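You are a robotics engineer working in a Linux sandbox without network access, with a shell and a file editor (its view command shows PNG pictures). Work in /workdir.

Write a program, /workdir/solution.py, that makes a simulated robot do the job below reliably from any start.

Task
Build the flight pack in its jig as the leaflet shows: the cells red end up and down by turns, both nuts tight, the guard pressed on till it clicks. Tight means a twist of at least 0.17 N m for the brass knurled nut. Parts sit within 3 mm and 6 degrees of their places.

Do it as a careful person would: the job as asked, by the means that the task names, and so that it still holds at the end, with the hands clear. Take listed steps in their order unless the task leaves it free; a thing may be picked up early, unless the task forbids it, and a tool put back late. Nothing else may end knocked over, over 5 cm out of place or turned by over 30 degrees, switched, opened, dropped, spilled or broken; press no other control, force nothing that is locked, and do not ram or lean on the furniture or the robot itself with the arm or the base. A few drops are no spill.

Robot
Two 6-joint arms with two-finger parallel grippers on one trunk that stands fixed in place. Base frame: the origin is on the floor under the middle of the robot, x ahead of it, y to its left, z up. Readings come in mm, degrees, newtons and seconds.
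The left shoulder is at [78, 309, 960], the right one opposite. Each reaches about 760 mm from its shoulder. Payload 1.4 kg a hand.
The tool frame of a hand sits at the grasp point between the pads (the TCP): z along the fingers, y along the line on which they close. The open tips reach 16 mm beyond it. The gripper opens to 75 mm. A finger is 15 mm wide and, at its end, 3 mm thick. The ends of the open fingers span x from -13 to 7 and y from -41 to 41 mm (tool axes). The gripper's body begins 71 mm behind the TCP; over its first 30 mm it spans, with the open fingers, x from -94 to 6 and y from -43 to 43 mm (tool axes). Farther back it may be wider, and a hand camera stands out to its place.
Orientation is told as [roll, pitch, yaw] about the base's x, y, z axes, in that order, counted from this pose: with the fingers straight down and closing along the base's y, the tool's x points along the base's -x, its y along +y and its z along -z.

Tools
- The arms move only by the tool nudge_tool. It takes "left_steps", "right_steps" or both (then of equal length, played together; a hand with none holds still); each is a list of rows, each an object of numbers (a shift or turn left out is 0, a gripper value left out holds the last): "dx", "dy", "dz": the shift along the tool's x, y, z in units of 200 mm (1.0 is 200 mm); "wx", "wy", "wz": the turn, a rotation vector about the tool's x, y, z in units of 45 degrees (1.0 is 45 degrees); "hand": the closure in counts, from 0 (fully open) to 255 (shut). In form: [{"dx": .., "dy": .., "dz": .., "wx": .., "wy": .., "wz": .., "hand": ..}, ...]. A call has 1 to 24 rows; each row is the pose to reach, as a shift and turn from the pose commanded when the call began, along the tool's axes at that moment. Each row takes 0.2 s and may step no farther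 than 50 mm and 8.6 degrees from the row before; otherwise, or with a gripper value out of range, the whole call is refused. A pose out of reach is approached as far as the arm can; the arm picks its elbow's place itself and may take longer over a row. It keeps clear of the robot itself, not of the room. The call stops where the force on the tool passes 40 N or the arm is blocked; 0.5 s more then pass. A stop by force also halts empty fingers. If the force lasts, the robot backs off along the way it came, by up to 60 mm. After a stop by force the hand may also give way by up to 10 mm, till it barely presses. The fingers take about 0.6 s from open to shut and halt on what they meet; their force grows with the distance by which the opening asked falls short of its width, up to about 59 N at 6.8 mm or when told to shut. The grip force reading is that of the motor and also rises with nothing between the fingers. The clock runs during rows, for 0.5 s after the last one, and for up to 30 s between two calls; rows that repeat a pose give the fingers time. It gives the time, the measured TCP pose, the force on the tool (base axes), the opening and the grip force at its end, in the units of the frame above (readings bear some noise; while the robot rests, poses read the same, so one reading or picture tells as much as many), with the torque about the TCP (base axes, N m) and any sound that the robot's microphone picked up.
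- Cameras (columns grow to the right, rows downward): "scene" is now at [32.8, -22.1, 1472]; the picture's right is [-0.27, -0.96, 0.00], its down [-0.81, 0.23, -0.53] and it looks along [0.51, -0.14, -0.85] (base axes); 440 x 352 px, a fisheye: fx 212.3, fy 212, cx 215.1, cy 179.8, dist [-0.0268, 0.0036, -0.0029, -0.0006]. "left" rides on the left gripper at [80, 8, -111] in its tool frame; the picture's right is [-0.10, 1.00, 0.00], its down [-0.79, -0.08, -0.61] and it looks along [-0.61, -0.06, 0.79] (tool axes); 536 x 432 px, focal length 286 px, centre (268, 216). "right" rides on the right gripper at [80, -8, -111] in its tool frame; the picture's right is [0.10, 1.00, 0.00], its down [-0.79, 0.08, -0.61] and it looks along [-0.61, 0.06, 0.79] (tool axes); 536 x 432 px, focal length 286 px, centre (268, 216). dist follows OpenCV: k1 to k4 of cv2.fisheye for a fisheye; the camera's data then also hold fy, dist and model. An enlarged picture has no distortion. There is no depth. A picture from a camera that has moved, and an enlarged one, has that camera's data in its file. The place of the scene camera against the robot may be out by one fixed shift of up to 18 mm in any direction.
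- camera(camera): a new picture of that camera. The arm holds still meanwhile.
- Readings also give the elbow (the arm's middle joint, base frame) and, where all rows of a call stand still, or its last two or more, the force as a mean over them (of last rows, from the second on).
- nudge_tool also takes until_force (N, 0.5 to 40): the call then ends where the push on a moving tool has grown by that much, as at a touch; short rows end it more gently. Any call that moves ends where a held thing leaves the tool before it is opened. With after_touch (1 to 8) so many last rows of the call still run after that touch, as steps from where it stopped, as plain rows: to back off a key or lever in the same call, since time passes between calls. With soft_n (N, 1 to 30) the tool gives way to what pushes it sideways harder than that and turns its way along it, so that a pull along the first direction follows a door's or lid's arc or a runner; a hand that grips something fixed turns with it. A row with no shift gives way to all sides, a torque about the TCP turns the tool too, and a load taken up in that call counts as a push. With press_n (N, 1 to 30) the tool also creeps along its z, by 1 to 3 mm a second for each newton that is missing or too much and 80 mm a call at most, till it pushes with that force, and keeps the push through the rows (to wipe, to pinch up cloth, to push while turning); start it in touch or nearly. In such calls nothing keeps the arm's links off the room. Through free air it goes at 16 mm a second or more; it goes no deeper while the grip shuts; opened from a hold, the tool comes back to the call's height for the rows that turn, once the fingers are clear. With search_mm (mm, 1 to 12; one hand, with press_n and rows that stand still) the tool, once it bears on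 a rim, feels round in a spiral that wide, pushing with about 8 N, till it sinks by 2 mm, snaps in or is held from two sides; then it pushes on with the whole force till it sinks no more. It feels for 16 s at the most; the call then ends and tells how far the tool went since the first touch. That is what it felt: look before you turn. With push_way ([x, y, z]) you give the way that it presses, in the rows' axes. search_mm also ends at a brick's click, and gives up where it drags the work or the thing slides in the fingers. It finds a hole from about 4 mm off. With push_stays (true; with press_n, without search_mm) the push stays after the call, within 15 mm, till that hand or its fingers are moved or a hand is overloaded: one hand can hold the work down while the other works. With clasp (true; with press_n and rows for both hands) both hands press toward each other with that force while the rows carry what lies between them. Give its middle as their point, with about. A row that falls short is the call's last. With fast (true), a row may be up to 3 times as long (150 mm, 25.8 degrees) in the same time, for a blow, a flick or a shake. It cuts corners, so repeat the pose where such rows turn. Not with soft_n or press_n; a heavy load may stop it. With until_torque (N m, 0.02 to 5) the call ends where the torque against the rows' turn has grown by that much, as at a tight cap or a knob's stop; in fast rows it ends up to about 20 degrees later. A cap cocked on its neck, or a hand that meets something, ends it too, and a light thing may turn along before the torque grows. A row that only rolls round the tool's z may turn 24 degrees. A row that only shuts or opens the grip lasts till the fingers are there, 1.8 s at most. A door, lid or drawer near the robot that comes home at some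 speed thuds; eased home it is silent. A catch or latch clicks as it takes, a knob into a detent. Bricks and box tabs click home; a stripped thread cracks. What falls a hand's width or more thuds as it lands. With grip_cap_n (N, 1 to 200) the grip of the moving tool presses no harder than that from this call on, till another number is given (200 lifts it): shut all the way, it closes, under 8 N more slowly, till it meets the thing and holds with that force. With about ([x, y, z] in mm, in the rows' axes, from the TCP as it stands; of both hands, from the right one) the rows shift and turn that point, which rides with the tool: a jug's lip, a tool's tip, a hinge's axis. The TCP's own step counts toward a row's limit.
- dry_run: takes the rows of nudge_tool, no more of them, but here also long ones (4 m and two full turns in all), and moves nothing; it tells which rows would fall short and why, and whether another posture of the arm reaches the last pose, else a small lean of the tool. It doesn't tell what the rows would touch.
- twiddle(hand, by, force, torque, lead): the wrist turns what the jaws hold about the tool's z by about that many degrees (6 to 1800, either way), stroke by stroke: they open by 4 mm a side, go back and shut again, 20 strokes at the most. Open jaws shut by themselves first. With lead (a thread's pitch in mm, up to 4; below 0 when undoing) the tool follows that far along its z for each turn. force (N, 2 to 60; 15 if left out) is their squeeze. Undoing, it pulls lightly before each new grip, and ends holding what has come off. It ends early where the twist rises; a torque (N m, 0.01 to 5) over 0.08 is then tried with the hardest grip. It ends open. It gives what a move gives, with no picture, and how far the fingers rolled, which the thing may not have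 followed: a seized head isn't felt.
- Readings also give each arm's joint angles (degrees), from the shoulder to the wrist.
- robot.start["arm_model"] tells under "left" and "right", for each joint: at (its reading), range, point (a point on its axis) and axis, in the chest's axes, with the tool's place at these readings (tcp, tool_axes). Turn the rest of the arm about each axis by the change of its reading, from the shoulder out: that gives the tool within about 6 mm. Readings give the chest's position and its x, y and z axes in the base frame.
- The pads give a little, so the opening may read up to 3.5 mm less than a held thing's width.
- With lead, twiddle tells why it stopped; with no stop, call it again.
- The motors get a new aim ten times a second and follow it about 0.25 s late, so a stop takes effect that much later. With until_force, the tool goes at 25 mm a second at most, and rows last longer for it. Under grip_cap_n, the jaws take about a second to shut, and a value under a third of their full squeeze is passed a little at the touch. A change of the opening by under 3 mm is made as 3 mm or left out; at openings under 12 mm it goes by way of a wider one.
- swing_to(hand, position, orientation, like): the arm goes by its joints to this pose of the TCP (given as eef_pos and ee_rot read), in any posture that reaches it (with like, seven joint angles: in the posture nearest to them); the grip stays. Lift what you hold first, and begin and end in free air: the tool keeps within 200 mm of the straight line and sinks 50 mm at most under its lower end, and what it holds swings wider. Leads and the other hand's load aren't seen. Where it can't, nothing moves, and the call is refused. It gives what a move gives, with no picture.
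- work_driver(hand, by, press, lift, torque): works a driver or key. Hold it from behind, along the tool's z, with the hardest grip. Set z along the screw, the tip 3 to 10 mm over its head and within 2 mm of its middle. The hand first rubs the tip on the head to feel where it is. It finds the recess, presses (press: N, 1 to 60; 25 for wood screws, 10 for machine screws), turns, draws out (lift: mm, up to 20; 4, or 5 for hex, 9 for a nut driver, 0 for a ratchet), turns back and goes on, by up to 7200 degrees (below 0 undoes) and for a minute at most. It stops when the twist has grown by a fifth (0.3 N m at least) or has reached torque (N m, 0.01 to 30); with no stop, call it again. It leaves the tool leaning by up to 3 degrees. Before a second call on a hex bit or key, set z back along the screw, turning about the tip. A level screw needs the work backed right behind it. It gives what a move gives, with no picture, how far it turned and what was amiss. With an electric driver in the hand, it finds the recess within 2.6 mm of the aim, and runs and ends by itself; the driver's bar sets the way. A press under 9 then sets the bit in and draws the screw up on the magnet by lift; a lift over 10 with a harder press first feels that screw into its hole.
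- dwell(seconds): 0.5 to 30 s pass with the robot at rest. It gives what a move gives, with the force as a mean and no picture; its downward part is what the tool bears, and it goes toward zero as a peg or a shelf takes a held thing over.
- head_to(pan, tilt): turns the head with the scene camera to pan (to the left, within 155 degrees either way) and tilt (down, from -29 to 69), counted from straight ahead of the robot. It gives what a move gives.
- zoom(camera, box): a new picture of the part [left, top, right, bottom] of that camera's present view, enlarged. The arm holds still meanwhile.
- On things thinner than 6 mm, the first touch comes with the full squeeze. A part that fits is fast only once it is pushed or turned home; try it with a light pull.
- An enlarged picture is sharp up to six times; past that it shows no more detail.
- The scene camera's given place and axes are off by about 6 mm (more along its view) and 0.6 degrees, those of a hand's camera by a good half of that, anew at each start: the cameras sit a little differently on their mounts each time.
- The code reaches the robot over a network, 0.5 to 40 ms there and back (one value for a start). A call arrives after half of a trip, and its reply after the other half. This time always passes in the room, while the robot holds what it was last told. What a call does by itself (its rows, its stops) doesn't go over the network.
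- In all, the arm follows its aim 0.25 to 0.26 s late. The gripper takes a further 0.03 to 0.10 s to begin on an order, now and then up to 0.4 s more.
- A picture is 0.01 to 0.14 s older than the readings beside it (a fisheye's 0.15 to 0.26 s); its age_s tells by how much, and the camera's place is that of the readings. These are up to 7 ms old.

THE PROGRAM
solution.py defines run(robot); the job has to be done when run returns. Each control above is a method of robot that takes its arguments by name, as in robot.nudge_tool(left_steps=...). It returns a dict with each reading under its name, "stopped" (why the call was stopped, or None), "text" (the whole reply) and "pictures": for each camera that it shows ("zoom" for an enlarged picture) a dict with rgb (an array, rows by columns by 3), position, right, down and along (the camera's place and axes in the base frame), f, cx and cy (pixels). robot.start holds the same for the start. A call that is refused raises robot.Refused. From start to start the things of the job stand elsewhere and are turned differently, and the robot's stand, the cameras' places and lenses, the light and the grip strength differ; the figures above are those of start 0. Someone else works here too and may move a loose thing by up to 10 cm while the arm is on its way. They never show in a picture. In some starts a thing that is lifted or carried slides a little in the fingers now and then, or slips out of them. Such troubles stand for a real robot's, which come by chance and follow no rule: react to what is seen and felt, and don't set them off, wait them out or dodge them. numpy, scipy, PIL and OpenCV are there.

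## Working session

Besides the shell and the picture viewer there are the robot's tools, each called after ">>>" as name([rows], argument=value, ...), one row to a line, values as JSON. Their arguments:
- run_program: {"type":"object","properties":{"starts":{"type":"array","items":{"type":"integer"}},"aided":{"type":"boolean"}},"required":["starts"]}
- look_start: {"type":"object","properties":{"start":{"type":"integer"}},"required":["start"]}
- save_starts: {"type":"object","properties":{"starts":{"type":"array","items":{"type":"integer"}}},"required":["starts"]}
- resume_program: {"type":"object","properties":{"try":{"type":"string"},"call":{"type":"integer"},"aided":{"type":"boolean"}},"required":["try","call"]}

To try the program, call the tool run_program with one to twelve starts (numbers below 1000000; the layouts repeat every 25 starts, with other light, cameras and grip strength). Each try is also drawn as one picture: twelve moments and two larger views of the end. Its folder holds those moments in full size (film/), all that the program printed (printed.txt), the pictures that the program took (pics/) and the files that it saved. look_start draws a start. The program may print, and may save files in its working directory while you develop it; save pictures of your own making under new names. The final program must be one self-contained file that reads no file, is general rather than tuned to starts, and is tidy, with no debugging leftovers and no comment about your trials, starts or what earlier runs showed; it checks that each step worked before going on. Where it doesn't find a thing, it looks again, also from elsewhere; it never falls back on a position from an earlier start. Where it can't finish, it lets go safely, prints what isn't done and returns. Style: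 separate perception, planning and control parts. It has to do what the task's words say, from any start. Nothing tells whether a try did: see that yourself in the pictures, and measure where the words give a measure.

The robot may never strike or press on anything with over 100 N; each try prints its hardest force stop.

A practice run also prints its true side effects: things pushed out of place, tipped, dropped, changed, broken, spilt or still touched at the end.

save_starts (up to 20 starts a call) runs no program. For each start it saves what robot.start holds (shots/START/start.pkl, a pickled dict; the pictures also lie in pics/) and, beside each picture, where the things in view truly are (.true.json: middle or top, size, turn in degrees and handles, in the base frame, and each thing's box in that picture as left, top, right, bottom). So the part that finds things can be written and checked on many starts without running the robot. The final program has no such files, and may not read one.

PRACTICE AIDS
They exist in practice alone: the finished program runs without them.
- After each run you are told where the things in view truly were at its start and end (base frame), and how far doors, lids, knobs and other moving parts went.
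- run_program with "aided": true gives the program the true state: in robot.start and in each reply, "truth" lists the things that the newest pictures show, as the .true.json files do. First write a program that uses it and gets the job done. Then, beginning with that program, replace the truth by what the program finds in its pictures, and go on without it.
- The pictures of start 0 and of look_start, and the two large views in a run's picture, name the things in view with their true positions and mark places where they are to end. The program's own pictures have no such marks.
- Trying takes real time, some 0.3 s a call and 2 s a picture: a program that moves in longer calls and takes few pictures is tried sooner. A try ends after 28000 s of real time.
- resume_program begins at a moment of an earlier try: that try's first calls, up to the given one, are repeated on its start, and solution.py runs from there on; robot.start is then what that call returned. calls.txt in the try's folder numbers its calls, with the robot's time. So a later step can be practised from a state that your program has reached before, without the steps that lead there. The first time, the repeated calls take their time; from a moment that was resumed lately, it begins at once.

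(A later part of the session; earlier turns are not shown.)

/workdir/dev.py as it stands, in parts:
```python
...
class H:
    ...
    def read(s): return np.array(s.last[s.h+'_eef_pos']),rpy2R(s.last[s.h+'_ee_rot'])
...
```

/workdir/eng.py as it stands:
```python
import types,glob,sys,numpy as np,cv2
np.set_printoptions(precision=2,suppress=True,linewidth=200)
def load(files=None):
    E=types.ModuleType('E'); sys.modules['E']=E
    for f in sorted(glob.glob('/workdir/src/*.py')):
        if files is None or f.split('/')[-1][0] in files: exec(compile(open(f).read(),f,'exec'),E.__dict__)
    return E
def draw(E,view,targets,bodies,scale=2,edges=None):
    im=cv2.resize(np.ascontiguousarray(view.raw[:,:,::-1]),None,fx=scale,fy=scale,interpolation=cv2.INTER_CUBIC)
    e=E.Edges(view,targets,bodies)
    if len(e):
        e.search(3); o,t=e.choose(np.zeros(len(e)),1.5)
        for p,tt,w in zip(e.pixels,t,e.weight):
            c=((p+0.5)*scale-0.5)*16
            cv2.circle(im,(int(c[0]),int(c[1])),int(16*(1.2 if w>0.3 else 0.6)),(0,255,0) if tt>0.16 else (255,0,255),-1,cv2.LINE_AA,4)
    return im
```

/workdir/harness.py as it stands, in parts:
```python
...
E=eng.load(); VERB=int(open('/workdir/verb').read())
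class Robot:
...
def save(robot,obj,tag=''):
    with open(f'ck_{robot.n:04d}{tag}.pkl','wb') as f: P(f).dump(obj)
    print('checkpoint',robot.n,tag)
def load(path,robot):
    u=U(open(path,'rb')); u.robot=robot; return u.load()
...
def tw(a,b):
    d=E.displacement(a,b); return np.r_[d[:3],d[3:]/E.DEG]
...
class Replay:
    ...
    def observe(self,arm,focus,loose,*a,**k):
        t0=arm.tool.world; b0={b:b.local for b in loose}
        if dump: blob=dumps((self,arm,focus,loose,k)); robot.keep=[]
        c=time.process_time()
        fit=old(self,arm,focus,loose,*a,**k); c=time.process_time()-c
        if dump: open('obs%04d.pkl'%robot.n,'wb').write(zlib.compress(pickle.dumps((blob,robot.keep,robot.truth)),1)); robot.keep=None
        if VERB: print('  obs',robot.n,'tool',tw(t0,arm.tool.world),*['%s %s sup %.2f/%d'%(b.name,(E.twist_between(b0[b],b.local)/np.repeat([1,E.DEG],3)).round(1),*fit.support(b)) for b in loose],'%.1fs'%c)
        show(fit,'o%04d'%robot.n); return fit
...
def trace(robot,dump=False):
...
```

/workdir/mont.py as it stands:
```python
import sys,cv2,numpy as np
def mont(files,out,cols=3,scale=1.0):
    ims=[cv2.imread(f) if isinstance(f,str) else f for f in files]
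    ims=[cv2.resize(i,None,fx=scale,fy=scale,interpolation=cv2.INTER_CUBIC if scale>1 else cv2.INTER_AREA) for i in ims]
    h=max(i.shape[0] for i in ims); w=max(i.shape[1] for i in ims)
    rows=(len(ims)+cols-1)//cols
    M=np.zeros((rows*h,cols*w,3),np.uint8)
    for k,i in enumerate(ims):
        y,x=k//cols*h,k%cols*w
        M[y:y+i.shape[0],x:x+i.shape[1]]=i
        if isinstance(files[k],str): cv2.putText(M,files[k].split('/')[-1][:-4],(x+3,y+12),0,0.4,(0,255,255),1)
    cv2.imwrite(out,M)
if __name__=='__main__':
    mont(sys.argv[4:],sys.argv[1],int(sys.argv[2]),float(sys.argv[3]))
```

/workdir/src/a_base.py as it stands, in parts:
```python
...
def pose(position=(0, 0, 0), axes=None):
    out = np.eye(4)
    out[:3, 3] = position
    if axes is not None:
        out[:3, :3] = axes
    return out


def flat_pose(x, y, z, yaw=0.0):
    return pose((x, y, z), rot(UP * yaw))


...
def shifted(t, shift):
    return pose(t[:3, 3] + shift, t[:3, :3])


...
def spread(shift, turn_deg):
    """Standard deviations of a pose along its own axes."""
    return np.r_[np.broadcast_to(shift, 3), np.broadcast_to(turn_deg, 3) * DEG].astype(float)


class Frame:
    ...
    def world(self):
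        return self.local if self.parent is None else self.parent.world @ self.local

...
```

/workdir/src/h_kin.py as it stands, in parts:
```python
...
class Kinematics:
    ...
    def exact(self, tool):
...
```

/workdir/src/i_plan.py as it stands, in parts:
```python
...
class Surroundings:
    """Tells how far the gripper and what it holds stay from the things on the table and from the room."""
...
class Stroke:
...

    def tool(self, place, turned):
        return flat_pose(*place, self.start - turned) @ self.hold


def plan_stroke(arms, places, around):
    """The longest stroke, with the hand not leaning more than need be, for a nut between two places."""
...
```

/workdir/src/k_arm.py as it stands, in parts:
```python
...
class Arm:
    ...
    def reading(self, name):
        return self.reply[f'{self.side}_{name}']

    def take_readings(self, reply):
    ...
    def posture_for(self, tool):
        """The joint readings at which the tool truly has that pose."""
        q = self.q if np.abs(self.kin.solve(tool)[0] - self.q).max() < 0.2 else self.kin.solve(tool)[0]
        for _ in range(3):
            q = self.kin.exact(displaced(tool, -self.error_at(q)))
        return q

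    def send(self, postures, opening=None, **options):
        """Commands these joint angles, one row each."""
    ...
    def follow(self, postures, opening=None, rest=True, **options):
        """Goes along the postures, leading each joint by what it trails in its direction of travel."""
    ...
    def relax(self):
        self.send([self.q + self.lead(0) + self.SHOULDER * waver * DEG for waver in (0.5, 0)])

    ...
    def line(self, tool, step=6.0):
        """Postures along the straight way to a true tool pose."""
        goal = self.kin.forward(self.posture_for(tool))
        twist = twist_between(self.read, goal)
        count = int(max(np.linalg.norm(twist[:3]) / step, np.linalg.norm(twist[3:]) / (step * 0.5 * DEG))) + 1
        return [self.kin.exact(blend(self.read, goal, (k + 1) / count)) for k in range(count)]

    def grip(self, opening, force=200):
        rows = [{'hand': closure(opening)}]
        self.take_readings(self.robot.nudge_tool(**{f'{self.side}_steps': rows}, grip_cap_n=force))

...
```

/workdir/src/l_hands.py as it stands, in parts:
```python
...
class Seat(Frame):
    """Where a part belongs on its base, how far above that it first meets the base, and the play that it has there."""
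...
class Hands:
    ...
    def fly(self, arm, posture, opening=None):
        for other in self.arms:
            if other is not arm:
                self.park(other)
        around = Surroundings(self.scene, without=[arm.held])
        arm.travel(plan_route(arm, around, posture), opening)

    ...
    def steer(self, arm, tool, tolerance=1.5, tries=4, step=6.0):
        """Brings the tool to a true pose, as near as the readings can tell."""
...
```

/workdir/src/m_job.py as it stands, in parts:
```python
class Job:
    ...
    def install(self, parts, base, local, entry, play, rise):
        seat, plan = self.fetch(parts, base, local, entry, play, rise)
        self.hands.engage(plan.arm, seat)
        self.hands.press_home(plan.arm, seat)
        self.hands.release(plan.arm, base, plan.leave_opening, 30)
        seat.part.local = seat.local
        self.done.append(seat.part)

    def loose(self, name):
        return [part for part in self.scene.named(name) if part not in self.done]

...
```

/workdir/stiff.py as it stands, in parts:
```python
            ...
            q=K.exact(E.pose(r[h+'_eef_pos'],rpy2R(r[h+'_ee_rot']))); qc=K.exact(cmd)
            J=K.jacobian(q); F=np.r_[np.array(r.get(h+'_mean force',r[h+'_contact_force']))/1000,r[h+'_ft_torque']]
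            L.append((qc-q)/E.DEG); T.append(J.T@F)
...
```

View /workdir/runs/026_start1/o0802.jpg

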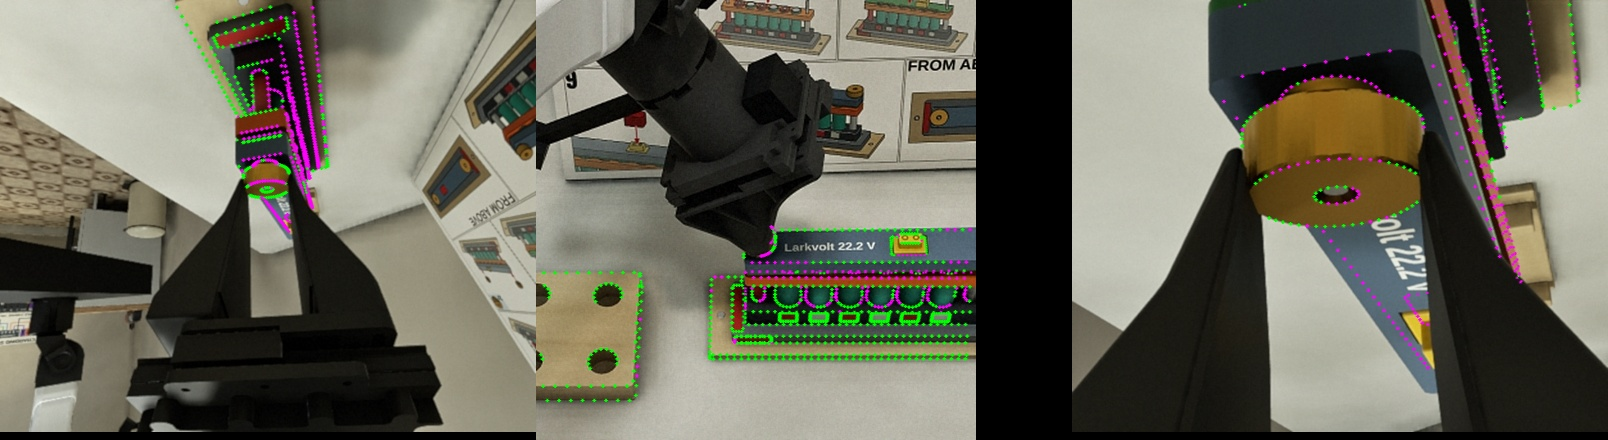

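```bash
cd /workdir; python - <<'EOF'
import re
p='src/l_hands.py'; s=open(p).read()
s=s.rstrip('\n')+'''

    def reach_nut(self, stroke, seat):
        """Sets the open fingers round a nut on its post, at the start of a stroke."""
        arm, nut = stroke.arm, seat.part
        self.fly(arm, arm.posture_for(shifted(stroke.tool(nut, 0), UP * 22)), stroke.OPENING)
        self.watch_nut(arm, seat)
        self.steer(arm, stroke.tool(nut, 0), 2.2)
        self.watch_nut(arm, seat)

    def watch_nut(self, arm, seat):
        return self.observe(arm, seat.focus, {seat.part: spread((0.1, 0.1, 0.5), 0.1)}, head=True)

    def wind(self, stroke, seat, force, watch):
        """Gives the nut one stroke with that squeeze, and comes back open; tells the twist felt at its end."""
        arm, nut = stroke.arm, seat.part
        self.steer(arm, stroke.tool(nut, 0), 2.2)
        path = [arm.posture_for(stroke.tool(nut, share)) for share in np.linspace(0, 1, int(stroke.span / (7.6 * DEG)) + 2)]
        arm.grip(0, force)
        self.gripped = arm.opening
        arm.follow(path[1:], rest=False)
        twist = arm.reading('ft_torque')[2]
        self.end_reply = arm.reply
        if watch:
            self.watch_nut(arm, seat)
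        arm.relax()
        arm.grip(stroke.OPENING)
        arm.follow(path[-2::-1])
        return twist
'''
open(p,'w').write(s)
p='src/i_plan.py'; s=open(p).read()
s=s.replace('''    def tool(self, place, turned):
        return flat_pose(*place, self.start - turned) @ self.hold''','''    def tool(self, nut, share):
        return flat_pose(*nut.world[:3, 3], self.start - share * self.span) @ self.hold''')
open(p,'w').write(s)
p='src/m_job.py'; s=open(p).read()
s=s.replace('''        self.done.append(seat.part)
''','''        self.done.append(seat.part)
        return seat
''')
open(p,'w').write(s)
EOF
cat > solution.py <<'EOF'
import sys; sys.path.insert(0,'/workdir')
from harness import *
D=np.repeat([1,E.DEG],3)
def run(robot):
    robot=Robot(robot,770); trace(robot)
    J,seat1,st1=load('/workdir/runs/026_start1/ck_0770.pkl',robot); H=J.hands
    arm=st1.arm; J.done.append(seat1.part); shell=J.done[0]
    arm.follow(arm.line(E.shifted(arm.tool.world,E.UP*25)))
    nuts=lambda:[(t['centre'],t['yaw'],t['tilt']) for t in robot.truth if 'nut' in t['name']]
    s=J.install(J.loose('nut'),shell,E.pose((75,0,85.7)),7.3,1.0,26)
    nut=s.part; seat=E.Seat(nut,shell,shell.world@E.pose((75,0,81)),12,1)
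    print(nuts()); save(robot,(J,seat1,st1,seat))
    st=E.plan_stroke(H.arms,[seat.world[:3,3],nut.world[:3,3]],E.Surroundings(J.scene,[nut])); print(st.arm.side,'span',st.span/E.DEG,'lean',np.degrees(np.arccos(-st.hold[2,2])))
    H.reach_nut(st,seat)
    for k in range(20):
        n=robot.n
        tz=H.wind(st,seat,10,k%2==0 or seat.height<1.6)
        print('h %.2f'%seat.height,'Tz',tz,'w',H.gripped,H.end_reply[st.arm.side+'_width'],nuts(),robot.t,robot.n-n,'back',tw(st.tool(nut,0),st.arm.tool.world))
        if seat.height<0.8: break
    save(robot,(J,seat1,st1,seat,st))
EOF
```

```text
(no output)
```

>>> resume_program(try="026_start1", call=770, aided=true)

```text
start 1: the program ran to its end; ended at 1367 s after 220 calls; force stops 0; side effects: none; picture: runs/028_start1/film.png
truly, at the start (base frame, mm): cell shell middle [388.0, -329.0, 786.0], turned -90.0 degrees; lithium cell middle [478.0, 164.0, 776.0], turned -90.0 degrees; lithium cell middle [478.0, 216.0, 776.0], turned -90.0 degrees; lithium cell middle [534.0, 113.0, 776.0], turned -90.0 degrees; lithium cell middle [534.0, 216.0, 776.0], turned -90.0 degrees; lithium cell middle [478.0, 112.0, 776.0], turned -90.0 degrees; orange spacer frame middle [456.0, -311.0, 745.0], turned -90.0 degrees; green contact board middle [623.0, -288.0, 750.0], turned -31.0 degrees; blue pack cover middle [398.0, -81.0, 745.0], turned -68.0 degrees; brass knurled nut middle [428.0, 72.0, 746.0], turned 86.0 degrees; brass knurled nut middle [413.0, 194.0, 746.0], turned -107.0 degrees; red connector guard middle [446.0, 288.0, 747.0], turned -82.0 degrees
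truly, at the end (base frame, mm): cell shell middle [526.0, -71.0, 792.0], turned -90.0 degrees; lithium cell middle [526.0, -17.0, 782.0], turned -68.0 degrees; orange spacer frame middle [526.0, -71.0, 806.0], turned 90.0 degrees; green contact board middle [526.0, -71.0, 825.0], turned -90.0 degrees; blue pack cover middle [526.0, -71.0, 822.0], turned -90.0 degrees; brass knurled nut middle [526.0, 4.0, 834.0], turned 106.0 degrees; brass knurled nut middle [526.0, -146.0, 833.0], turned 109.0 degrees; flight pack leaflet middle [730.0, -52.0, 885.0], turned -88.0 degrees
6 -0.7  4.8 -1.   0.3 -0.4] F [-0.5, -1.3, 2.1]
align [820-831 t=1112] [ 0.02  0.15  0.   -0.21  0.04  0.  ] h 4.2
swing [831-832 t=1115]  [ 0.7 -0.9  5.1 -0.7  0.1  0.6] F [-0.6, -0.9, 1.0]
align [836-851 t=1125] [-0.58 -0.27  0.   -0.    0.2   0.  ] h 7.6
swing [851-852 t=1128]  [-0.7 -0.8  5.3 -0.1  0.5  0.9] F [-0.1, 0.4, 0.2]
align [856-863 t=1134] [ 0.35 -0.3   0.   -0.13  0.03  0.  ] h 6.2
swing [863-864 t=1137]  [ 0.7 -0.7  3.3 -0.7  0.   0.1] F [-2.2, -0.9, 0.8]
engage [800-867 t=1137]  [ 0.3 -0.7  3.9 -0.7 -0.1  0.1] F [-2.2, -0.9, 0.8]
lower [867-867 t=1137] True [ 0.3 -0.7  3.9 -0.7 -0.1  0.1] F [-2.2, -0.9, 0.8]
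press_home [867-871 t=1139]  [ 0.3  0.1 -0.4 -0.2  0.2 -0.1] F [1.8, -0.1, 2.9]
[([525.0, 4.0, 834.0], 106.0, 0), ([525.0, -146.0, 838.0], -78.0, 0)]
checkpoint 874 
right span 180.0 lean 9.999999999999975
h 4.12 Tz 0.04 w 21.6 21.1 [([525.0, 5.0, 834.0], 106.0, 0), ([526.0, -145.0, 837.0], 108.0, 0)] 1175.6 10 back [ 2.49  1.57  7.72  0.55 -0.83 -0.07]
h 4.12 Tz 0.04 w 20.7 20.7 [([526.0, 5.0, 834.0], 106.0, 0), ([526.0, -145.0, 837.0], -72.0, 0)] 1198.2 10 back [ 0.38 -0.93  0.1  -0.03  0.23 -0.04]
h 3.72 Tz 0.07 w 20.7 20.7 [([526.0, 5.0, 834.0], 106.0, 0), ([526.0, -145.0, 837.0], 109.0, 0)] 1216.1 10 back [-3.39 -0.43 -1.75 -0.08  0.79 -0.08]
h 3.72 Tz 0.0 w 20.7 20.7 [([526.0, 5.0, 834.0], 106.0, 0), ([526.0, -145.0, 836.0], -71.0, 0)] 1234.6 8 back [ 1.16  1.19  1.84  0.08 -0.31  0.15]
h 3.06 Tz 0.01 w 20.9 20.9 [([526.0, 4.0, 834.0], 105.0, 0), ([525.0, -146.0, 836.0], 109.0, 0)] 1256.0 12 back [-1.84 -1.3  -2.68 -0.17  0.67 -0.05]
h 3.06 Tz 0.03 w 20.7 20.9 [([526.0, 4.0, 834.0], 105.0, 0), ([525.0, -146.0, 835.0], -71.0, 0)] 1274.6 8 back [ 0.99  0.14  1.63  0.22 -0.18 -0.03]
h 2.20 Tz 0.04 w 20.7 20.7 [([526.0, 4.0, 834.0], 105.0, 0), ([525.0, -146.0, 835.0], 109.0, 0)] 1292.6 10 back [-0.84  0.06 -1.72 -0.14  0.39 -0.11]
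h 2.20 Tz 0.04 w 21.1 21.1 [([526.0, 4.0, 834.0], 105.0, 0), ([525.0, -146.0, 835.0], -71.0, 0)] 1309.8 7 back [ 1.45  0.98  2.97  0.19 -0.33  0.16]
h 1.56 Tz 0.03 w 20.7 20.7 [([526.0, 4.0, 834.0], 105.0, 0), ([525.0, -146.0, 834.0], 109.0, 0)] 1332.2 13 back [-0.44  0.04  1.74  0.09  0.11  0.05]
h 0.93 Tz 0.0 w 20.7 20.7 [([526.0, 4.0, 834.0], 105.0, 0), ([525.0, -146.0, 834.0], -71.0, 0)] 1349.9 10 back [-0.17 -0.23  0.21 -0.05  0.01  0.14]
h 0.45 Tz 0.03 w 20.7 20.7 [([526.0, 4.0, 834.0], 106.0, 0), ([526.0, -146.0, 833.0], 109.0, 0)] 1367.4 10 back [-2.85 -0.65 -0.64 -0.39  0.47 -0.24]
checkpoint 990
```

```bash
cd /workdir; cat > solution.py <<'EOF'
import sys; sys.path.insert(0,'/workdir')
from harness import *
D=np.repeat([1,E.DEG],3)
def run(robot):
    robot=Robot(robot,990); trace(robot)
    J,seat1,st1,seat,st=load('/workdir/runs/028_start1/ck_0990.pkl',robot); H=J.hands
    nuts=lambda:[(t['centre'],t['yaw'],t['tilt']) for t in robot.truth if 'nut' in t['name']]
    for k,f in enumerate((10,10,10,10,10,15,20,30,45,59)):
        n=robot.n
        tz=H.wind(st,seat,f,True); r=H.end_reply; s=st.arm.side
        print(f,'h %.2f'%seat.height,'T',r[s+'_ft_torque'],'F',r[s+'_contact_force'],'w',H.gripped,r[s+'_width'],r[s+'_grasp_force'],nuts(),[l[3]['text'][-150:] for l in robot.log if l[0]>n and ('ound' in l[3]['text'] or l[3]['stopped'])])
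        save(robot,(J,seat1,st1,seat,st))
    print(r['text']); print([t for t in robot.truth if 'nut' in t['name']])
EOF
```

```text
(no output)
```

>>> resume_program(try="028_start1", call=990, aided=true)

```text
start 1: the program ran to its end; ended at 1680 s after 149 calls; force stops 0; side effects: none; picture: runs/029_start1/film.png
truly, at the start (base frame, mm): cell shell middle [388.0, -329.0, 786.0], turned -90.0 degrees; lithium cell middle [478.0, 164.0, 776.0], turned -90.0 degrees; lithium cell middle [478.0, 216.0, 776.0], turned -90.0 degrees; lithium cell middle [534.0, 113.0, 776.0], turned -90.0 degrees; lithium cell middle [534.0, 216.0, 776.0], turned -90.0 degrees; lithium cell middle [478.0, 112.0, 776.0], turned -90.0 degrees; orange spacer frame middle [456.0, -311.0, 745.0], turned -90.0 degrees; green contact board middle [623.0, -288.0, 750.0], turned -31.0 degrees; blue pack cover middle [398.0, -81.0, 745.0], turned -68.0 degrees; brass knurled nut middle [428.0, 72.0, 746.0], turned 86.0 degrees; brass knurled nut middle [413.0, 194.0, 746.0], turned -107.0 degrees; red connector guard middle [446.0, 288.0, 747.0], turned -82.0 degrees
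truly, at the end (base frame, mm): cell shell middle [480.0, -71.0, 763.0], turned -72.0 degrees; lithium cell middle [481.0, -59.0, 763.0], turned -22.0 degrees; lithium cell middle [486.0, -81.0, 763.0], turned -69.0 degrees; lithium cell middle [491.0, -102.0, 762.0], turned -69.0 degrees; lithium cell middle [495.0, -123.0, 763.0], turned -76.0 degrees; lithium cell middle [471.0, -18.0, 763.0], turned -78.0 degrees; lithium cell middle [476.0, -39.0, 763.0], turned -53.0 degrees; orange spacer frame middle [465.0, -76.0, 759.0], turned 107.0 degrees; green contact board middle [443.0, -82.0, 753.0], turned -77.0 degrees; blue pack cover middle [446.0, -82.0, 754.0], turned -77.0 degrees; brass knurled nut middle [418.0, -13.0, 752.0], turned 103.0 degrees; flight pack leaflet middle [730.0, -52.0, 885.0], turned -88.0 degrees
10 h 0.56 T [0.01, 0.03, -0.01] F [-3.8, -1.1, 0.0] w 3.9 3.7 11.7 [([526.0, 4.0, 834.0], 105.0, 0)] []
checkpoint 1004 
10 h 0.53 T [0.02, 0.08, 0.04] F [1.5, -0.5, 5.4] w 4.1 3.7 11.5 [([437.0, 2.0, 753.0], 88.0, 103)] []
checkpoint 1019 
10 h 0.60 T [0.0, -0.05, 0.02] F [-3.2, -0.1, 0.1] w 0.0 0.0 14.4 [([437.0, 2.0, 753.0], 88.0, 103)] []
checkpoint 1034 
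10 h 0.75 T [0.03, -0.01, 0.04] F [-4.5, -1.5, -0.7] w 0.5 0.5 0.0 [([437.0, 2.0, 753.0], 88.0, 103)] []
checkpoint 1049 
10 h 0.72 T [0.02, -0.04, 0.0] F [-4.8, -1.6, 0.3] w 0.0 0.0 0.2 [([437.0, 2.0, 753.0], 88.0, 103)] []
checkpoint 1064 
15 h 0.77 T [0.07, -0.01, 0.01] F [2.5, -0.3, -0.3] w 0.0 0.0 0.1 [([437.0, 1.0, 754.0], 89.0, 103)] []
checkpoint 1079 
20 h 0.80 T [-0.01, 0.0, 0.0] F [1.5, 0.2, 0.5] w 0.0 0.0 40.0 [([437.0, 1.0, 754.0], 89.0, 103)] []
checkpoint 1094 
30 h 0.81 T [0.02, 0.02, 0.07] F [-3.8, -2.2, 0.3] w 0.0 0.0 9.5 [([437.0, 1.0, 754.0], 89.0, 103)] []
checkpoint 1109 
45 h 0.81 T [0.0, -0.03, 0.02] F [1.5, -0.3, -0.3] w 0.0 0.0 31.5 [([437.0, 1.0, 754.0], 89.0, 103)] []
checkpoint 1124 
59 h 0.80 T [0.04, -0.02, 0.02] F [2.4, 0.5, -0.5] w 0.0 0.0 39.7 [([418.0, -13.0, 752.0], 103.0, 104)] []
checkpoint 1139 
time_s: 1669.4
left_eef_pos: [199.6, 479.7, 977.8]
left_ee_rot: [-0.2, 0.4, 45.0]
left_contact_force: [-0.5, -0.2, 0.9]
left_ft_torque: [0.03, -0.01, 0.01]
left_width: 35.9
left_grasp_force: 0.1
left_joint angles: [-51.1, 0.2, 0.0, 105.0, 75.2, 89.8, -6.2]
left_elbow: [73.1, 315.9, 1224.0]
right_eef_pos: [533.1, -143.4, 828.0]
right_ee_rot: [1.4, -12.6, -68.2]
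right_contact_force: [2.4, 0.5, -0.5]
right_ft_torque: [0.04, -0.02, 0.02]
right_width: 0.0
right_grasp_force: 39.7
right_joint angles: [17.5, 56.9, 0.0, 53.8, 66.9, 102.5, 85.3]
right_elbow: [290.0, -226.9, 1103.9]
right joints allow a turn about the tool's z of: [30.0, -50.0]
chest position: [-0.1, -0.0, 960.1]
chest axes: [[1.0, 0.0, 0.0], [0.0, 1.0, 0.0], [0.0, 0.0, 1.0]]
head pan, tilt: [-0.1, 58.1]
[{'name': 'brass knurled nut', 'centre': [418.0, -13.0, 752.0], 'size': [23.0, 23.0, 13.0], 'yaw': 103.0, 'tilt': 104, 'foot_top_z': [736.0, 768.0]}]
```

View /workdir/runs/029_start1/film.png

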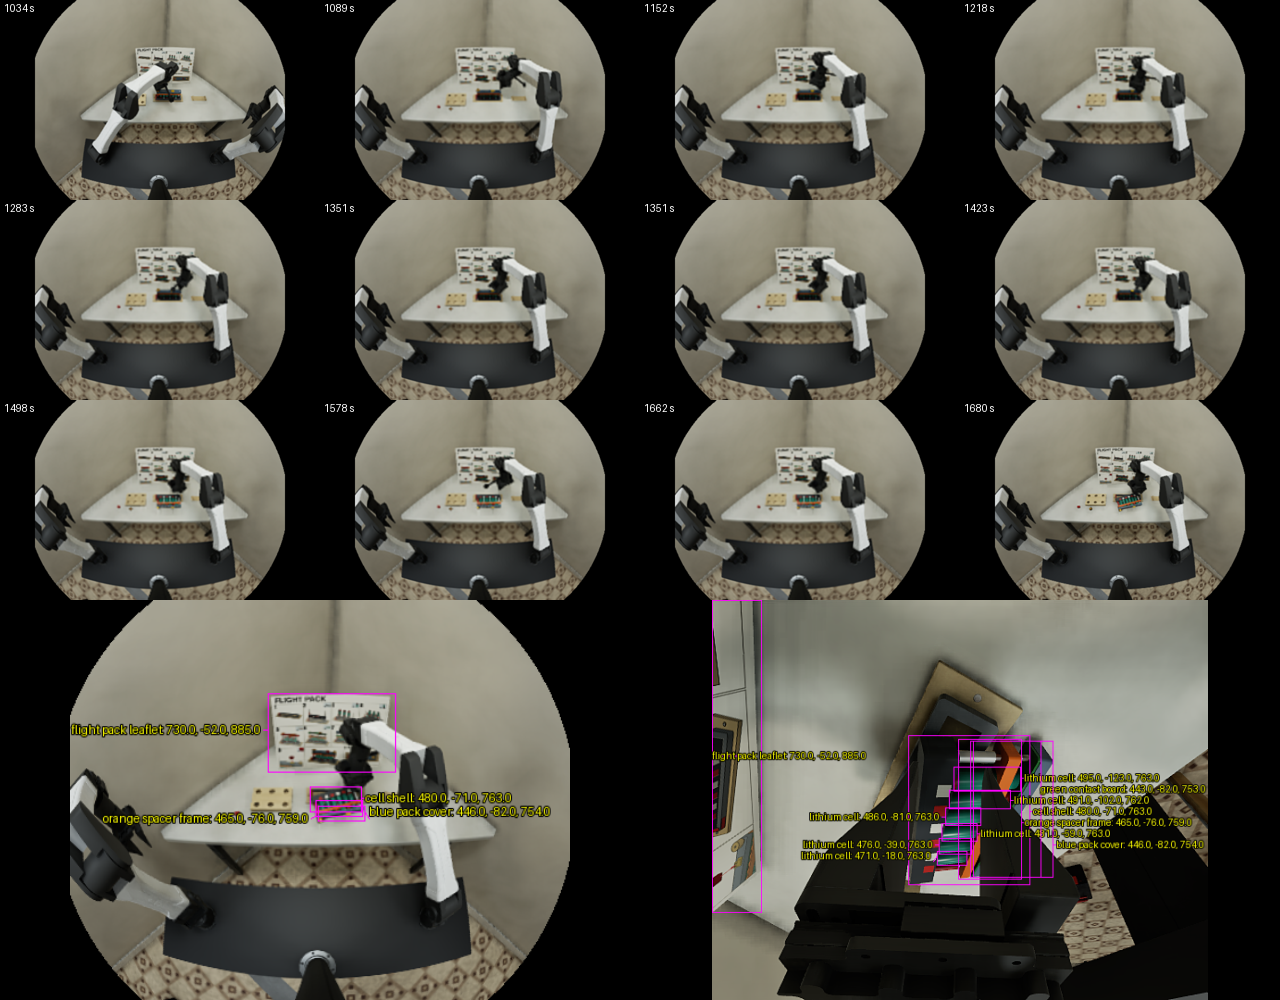

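```bash
cd /workdir; ls runs/029_start1 runs/028_start1; sed -n 985,1010p runs/029_start1/calls.txt; tail -22 runs/028_start1/calls.txt
```

```text
runs/028_start1:
calls.txt
ck_0874.pkl
ck_0990.pkl
film
film.png
o0778.jpg
o0782.jpg
o0786.jpg
o0790.jpg
o0794.jpg
o0799.jpg
o0803.jpg
o0807.jpg
o0811.jpg
o0815.jpg
o0819.jpg
o0823.jpg
o0827.jpg
o0831.jpg
o0835.jpg
o0839.jpg
o0843.jpg
o0847.jpg
o0851.jpg
o0855.jpg
o0859.jpg
o0863.jpg
o0867.jpg
o0871.jpg
o0878.jpg
o0882.jpg
o0888.jpg
o0908.jpg
o0928.jpg
o0946.jpg
o0966.jpg
o0976.jpg
o0986.jpg
pics
printed.txt
solution.py

runs/029_start1:
calls.txt
ck_1004.pkl
ck_1019.pkl
ck_1034.pkl
ck_1049.pkl
ck_1064.pkl
ck_1079.pkl
ck_1094.pkl
ck_1109.pkl
ck_1124.pkl
ck_1139.pkl
film
film.png
o1000.jpg
o1015.jpg
o1030.jpg
o1045.jpg
o1060.jpg
o1075.jpg
o1090.jpg
o1105.jpg
o1120.jpg
o1135.jpg
pics
printed.txt
solution.py
985 1362.3 s zoom
986 1362.5 s zoom
987 1363.8 s nudge_tool
988 1364.7 s nudge_tool
989 1370.0 s nudge_tool
990 1371.5 s nudge_tool
991 1373.2 s nudge_tool
992 1373.9 s nudge_tool
993 1375.4 s nudge_tool
994 1376.9 s nudge_tool
995 1380.1 s nudge_tool
996 1385.4 s nudge_tool
997 1386.9 s nudge_tool
998 1386.9 s camera
999 1387.0 s zoom
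1000 1387.2 s zoom
1001 1389.1 s nudge_tool
1002 1390.0 s nudge_tool
1003 1395.3 s nudge_tool
1004 1398.2 s nudge_tool
1005 1402.6 s nudge_tool
1006 1404.3 s nudge_tool
1007 1405.8 s nudge_tool
1008 1407.3 s nudge_tool
1009 1408.8 s nudge_tool
1010 1412.3 s nudge_tool
969 1330.3 s nudge_tool
970 1332.2 s nudge_tool
971 1334.0 s nudge_tool
972 1339.4 s nudge_tool
973 1340.3 s nudge_tool
974 1340.3 s camera
975 1340.3 s zoom
976 1340.6 s zoom
977 1341.8 s nudge_tool
978 1342.7 s nudge_tool
979 1348.0 s nudge_tool
980 1349.9 s nudge_tool
981 1351.7 s nudge_tool
982 1357.3 s nudge_tool
983 1358.2 s nudge_tool
984 1358.2 s camera
985 1358.2 s zoom
986 1358.4 s zoom
987 1359.7 s nudge_tool
988 1360.6 s nudge_tool
989 1365.9 s nudge_tool
990 1367.4 s nudge_tool
```

```bash
cd /workdir; python mont.py /tmp/m.jpg 1 1 runs/028_start1/o0986.jpg runs/029_start1/o1000.jpg runs/029_start1/o1015.jpg; diff <(sed -n 760,880p runs/028_start1/calls.txt) <(sed -n 760,880p runs/029_start1/calls.txt) | head -40; head -5 runs/029_start1/calls.txt; for r in 022 025 026 028 029; do grep -E '^(100|587|643|770) ' runs/${r}_start1/calls.txt | tr '\n' ' '; echo; done
```

```text
33,121c33,121
< 792 1079.9 s nudge_tool
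< 793 1079.9 s camera
< 794 1080.0 s zoom
< 795 1088.1 s nudge_tool
< 796 1089.8 s nudge_tool
< 797 1089.8 s camera
< 798 1089.8 s zoom
< 799 1090.2 s zoom
< 800 1093.2 s nudge_tool
< 801 1093.2 s camera
< 802 1093.2 s zoom
< 803 1093.6 s zoom
< 804 1095.6 s nudge_tool
< 805 1095.7 s camera
< 806 1095.7 s zoom
< 807 1096.0 s zoom
< 808 1098.0 s nudge_tool
< 809 1098.0 s camera
< 810 1098.0 s zoom
< 811 1098.4 s zoom
< 812 1100.4 s nudge_tool
< 813 1100.4 s camera
< 814 1100.4 s zoom
< 815 1100.8 s zoom
< 816 1103.4 s nudge_tool
< 817 1103.4 s camera
< 818 1103.4 s zoom
< 819 1103.8 s zoom
< 820 1106.6 s nudge_tool
< 821 1106.6 s camera
< 822 1106.6 s zoom
< 823 1107.0 s zoom
< 824 1109.4 s nudge_tool
< 825 1109.4 s camera
< 826 1109.4 s zoom
< 827 1109.7 s zoom
< 828 1112.1 s nudge_tool
< 829 1112.1 s camera
< 830 1112.1 s zoom
1 3.9 s nudge_tool
2 9.3 s nudge_tool
3 12.2 s nudge_tool
4 13.3 s head_to
5 14.8 s dwell
100 146.0 s zoom 587 736.0 s nudge_tool 
100 146.0 s zoom 587 736.0 s nudge_tool 643 805.8 s zoom 
100 146.0 s zoom 587 736.0 s nudge_tool 643 805.8 s zoom 770 1035.3 s nudge_tool 
100 146.0 s zoom 587 736.0 s nudge_tool 643 805.8 s zoom 770 1035.3 s nudge_tool 
100 146.0 s zoom 587 736.0 s nudge_tool 643 805.8 s zoom 770 1035.3 s nudge_tool 
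```

View /tmp/m.jpg

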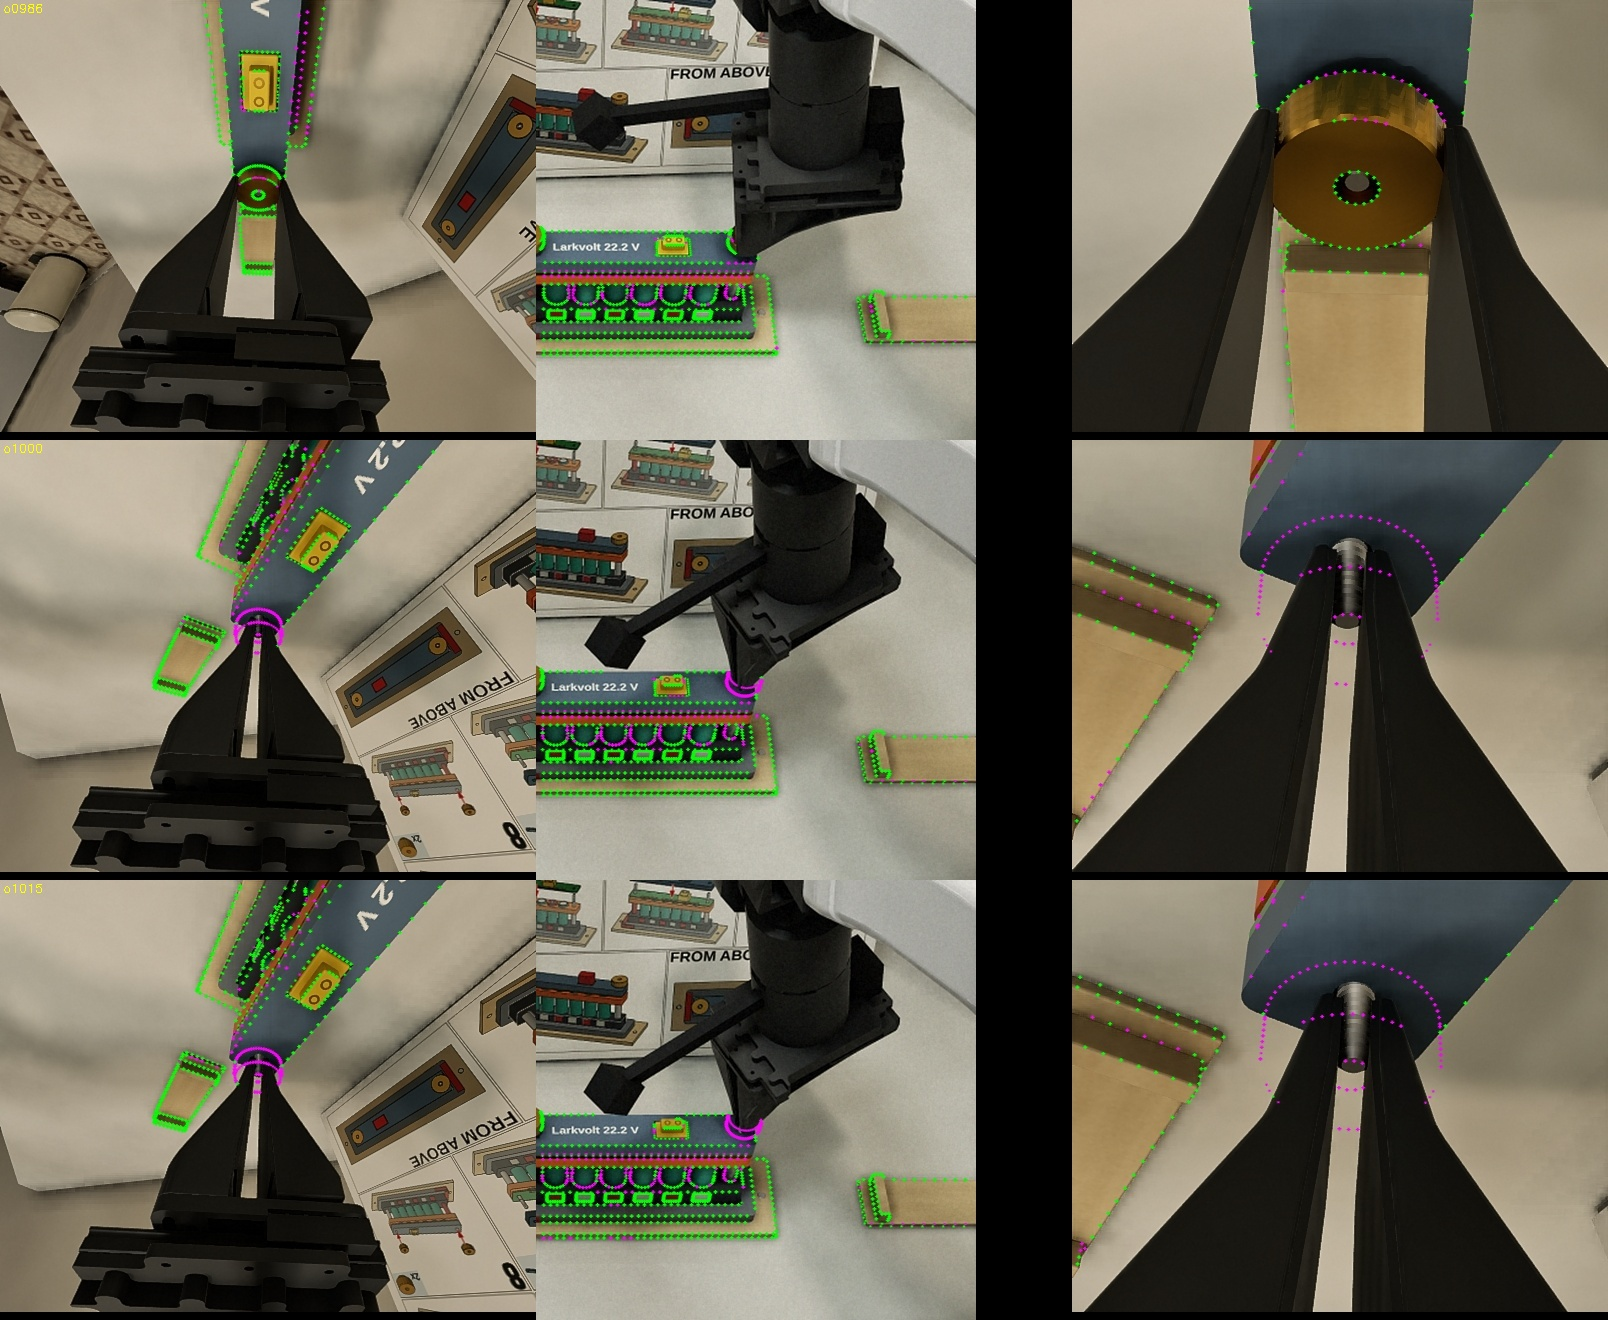

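```bash
cd /workdir; paste <(sed -n 768,800p runs/028_start1/calls.txt) <(sed -n 768,800p runs/029_start1/calls.txt); head -20 runs/028_start1/printed.txt; python mont.py /tmp/m.jpg 2 0.5 runs/028_start1/o07{78,82,86,90,94,99}.jpg; ls runs/029_start1/film runs/029_start1/pics | head -30
```

```text
768 1028.1 s nudge_tool	768 1028.1 s nudge_tool
769 1033.6 s nudge_tool	769 1033.6 s nudge_tool
770 1035.3 s nudge_tool	770 1035.3 s nudge_tool
771 1038.2 s nudge_tool	771 1038.2 s nudge_tool
772 1047.0 s nudge_tool	772 1047.0 s nudge_tool
773 1052.3 s nudge_tool	773 1052.3 s nudge_tool
774 1053.0 s nudge_tool	774 1053.0 s nudge_tool
775 1059.8 s nudge_tool	775 1059.8 s nudge_tool
776 1064.1 s nudge_tool	776 1064.1 s nudge_tool
777 1064.1 s camera	777 1064.1 s camera
778 1064.2 s zoom	778 1064.2 s zoom
779 1067.0 s nudge_tool	779 1067.0 s nudge_tool
780 1068.5 s nudge_tool	780 1068.5 s nudge_tool
781 1068.5 s camera	781 1068.5 s camera
782 1068.6 s zoom	782 1068.6 s zoom
783 1071.0 s nudge_tool	783 1071.0 s nudge_tool
784 1072.5 s nudge_tool	784 1072.5 s nudge_tool
785 1072.5 s camera	785 1072.5 s camera
786 1072.6 s zoom	786 1072.6 s zoom
787 1074.2 s nudge_tool	787 1074.2 s nudge_tool
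788 1075.7 s nudge_tool	788 1075.7 s nudge_tool
789 1075.7 s camera	789 1075.7 s camera
790 1075.8 s zoom	790 1075.8 s zoom
791 1076.8 s nudge_tool	791 1076.8 s nudge_tool
792 1079.9 s nudge_tool	792 1079.0 s nudge_tool
793 1079.9 s camera	793 1079.0 s camera
794 1080.0 s zoom	794 1079.1 s zoom
795 1088.1 s nudge_tool	795 1087.3 s nudge_tool
796 1089.8 s nudge_tool	796 1089.0 s nudge_tool
797 1089.8 s camera	797 1089.0 s camera
798 1089.8 s zoom	798 1089.1 s zoom
799 1090.2 s zoom	799 1089.4 s zoom
800 1093.2 s nudge_tool	800 1092.5 s nudge_tool
take [771-794 t=1080] nut right w 20.2 cost 2.5 lean 35/35
bring [794-800 t=1093]  [ 1.  -0.5 12.8 -0.2 -0.1 -0.3] F [0.3, 0.2, -0.4]
align [800-815 t=1100] [-0.52 -0.17  0.   -0.31  0.15 -0.  ] h 6.0
swing [815-816 t=1103]  [-0.6 -0.7  4.8 -1.   0.3 -0.4] F [-0.5, -1.3, 2.1]
align [820-831 t=1112] [ 0.02  0.15  0.   -0.21  0.04  0.  ] h 4.2
swing [831-832 t=1115]  [ 0.7 -0.9  5.1 -0.7  0.1  0.6] F [-0.6, -0.9, 1.0]
align [836-851 t=1125] [-0.58 -0.27  0.   -0.    0.2   0.  ] h 7.6
swing [851-852 t=1128]  [-0.7 -0.8  5.3 -0.1  0.5  0.9] F [-0.1, 0.4, 0.2]
align [856-863 t=1134] [ 0.35 -0.3   0.   -0.13  0.03  0.  ] h 6.2
swing [863-864 t=1137]  [ 0.7 -0.7  3.3 -0.7  0.   0.1] F [-2.2, -0.9, 0.8]
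engage [800-867 t=1137]  [ 0.3 -0.7  3.9 -0.7 -0.1  0.1] F [-2.2, -0.9, 0.8]
lower [867-867 t=1137] True [ 0.3 -0.7  3.9 -0.7 -0.1  0.1] F [-2.2, -0.9, 0.8]
press_home [867-871 t=1139]  [ 0.3  0.1 -0.4 -0.2  0.2 -0.1] F [1.8, -0.1, 2.9]
[([525.0, 4.0, 834.0], 106.0, 0), ([525.0, -146.0, 838.0], -78.0, 0)]
checkpoint 874 
right span 180.0 lean 9.999999999999975
h 4.12 Tz 0.04 w 21.6 21.1 [([525.0, 5.0, 834.0], 106.0, 0), ([526.0, -145.0, 837.0], 108.0, 0)] 1175.6 10 back [ 2.49  1.57  7.72  0.55 -0.83 -0.07]
h 4.12 Tz 0.04 w 20.7 20.7 [([526.0, 5.0, 834.0], 106.0, 0), ([526.0, -145.0, 837.0], -72.0, 0)] 1198.2 10 back [ 0.38 -0.93  0.1  -0.03  0.23 -0.04]
h 3.72 Tz 0.07 w 20.7 20.7 [([526.0, 5.0, 834.0], 106.0, 0), ([526.0, -145.0, 837.0], 109.0, 0)] 1216.1 10 back [-3.39 -0.43 -1.75 -0.08  0.79 -0.08]
h 3.72 Tz 0.0 w 20.7 20.7 [([526.0, 5.0, 834.0], 106.0, 0), ([526.0, -145.0, 836.0], -71.0, 0)] 1234.6 8 back [ 1.16  1.19  1.84  0.08 -0.31  0.15]
runs/029_start1/film:
00_1034s.png
01_1089s.png
02_1152s.png
03_1218s.png
04_1283s.png
05_1351s.png
06_1351s.png
07_1423s.png
08_1498s.png
09_1578s.png
10_1662s.png
11_1680s.png

runs/029_start1/pics:
1061_right.json
1061_right.png
1062_zoom.json
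1062_zoom.png
1063_zoom.json
1063_zoom.png
1076_right.json
1076_right.png
1077_zoom.json
1077_zoom.png
1078_zoom.json
1078_zoom.png
1092_right.json
1092_right.png
1093_zoom.json
```

View /tmp/m.jpg

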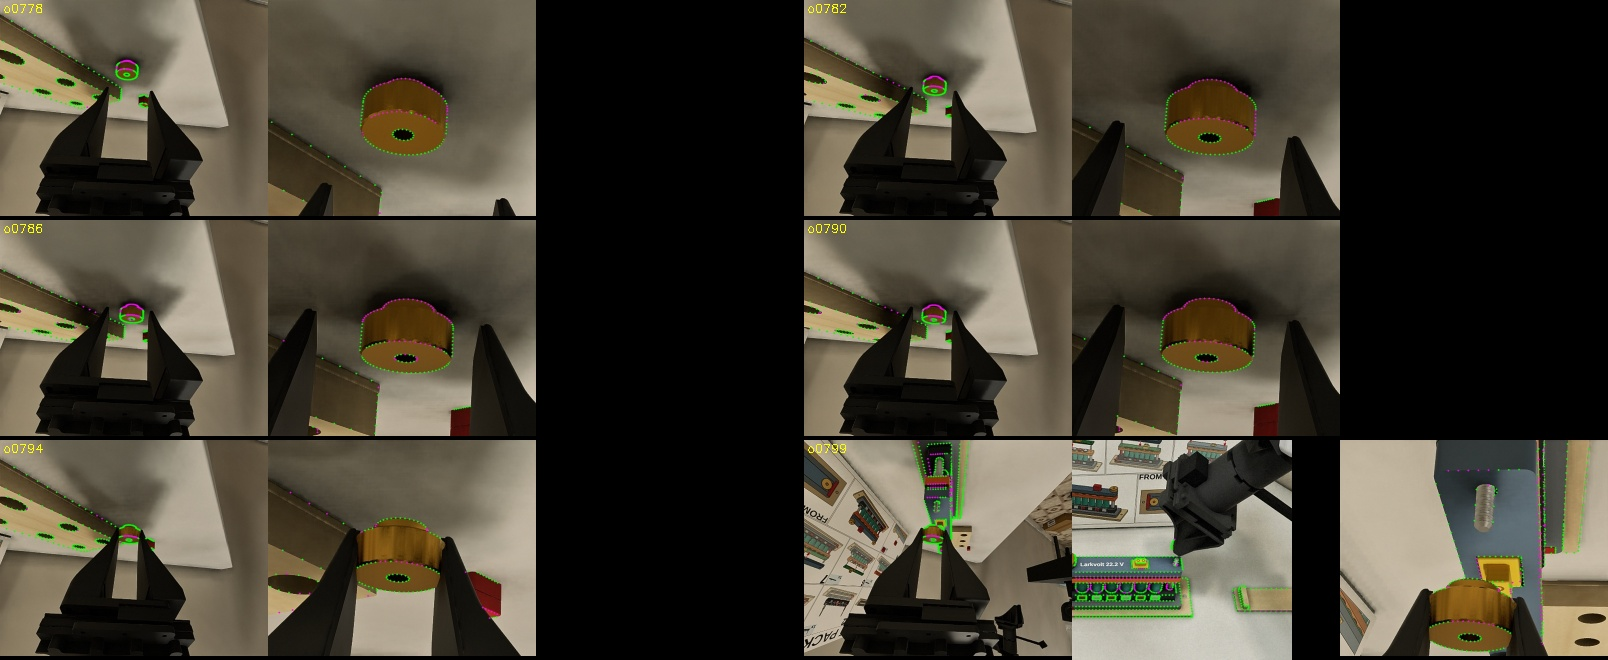

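```bash
cd /workdir
cat > solution.py <<'EOF'
import sys; sys.path.insert(0,'/workdir')
from harness import *
D=np.repeat([1,E.DEG],3)
def run(robot):
    robot=Robot(robot,792); trace(robot)
    print(robot.start['text'][:60], robot.start['text'][-500:], robot.start['stopped'], list(robot.start), robot.start['right_width'])
    J,seat1,st1=load('/workdir/runs/026_start1/ck_0770.pkl',robot); H=J.hands
    print([(t['name'],t['centre'],t['yaw'],t['tilt']) for t in robot.camera(camera='right')['truth'] if 'nut' in t['name']])
    arm=H.arms[1]; arm.take_readings(robot.start); arm.command=arm.read
    q0=arm.q
    def centre(tag):
        base=arm.kin.exact(arm.command); out=[]
        for s in (1,-1,1,-1):
            arm.send([base+s*np.array([1,-1,1,1,1,1])*3*E.DEG*k for k in(.5,1,1,1,1)]); out.append(arm.q-base)
        arm.send([base]*2)
        print(tag,np.mean(out,0)/E.DEG,np.array(out).T.round(4)/E.DEG)
    arm.send([arm.posture_for(E.shifted(arm.tool.world,E.UP*z)) for z in (20,40,60,80,100)])
    centre('after stop')
    for k in range(2):
        goal=E.shifted(arm.read,E.UP*(0 if k else 20))
        ang=E.Rotation.from_matrix(goal[:3,:3]@E.FINGERS_DOWN).as_euler('xyz',degrees=True)
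        t=robot.t
        r=robot.swing_to(hand='right',position=goal[:3,3].tolist(),orientation=ang.tolist(),like=list(arm.reading('joint angles')))
        print(r['text'][-200:],robot.t-t); arm.take_readings(r); arm.command=goal; print(tw(goal,arm.read))
        centre('after swing')
EOF
```

```text
(no output)
```

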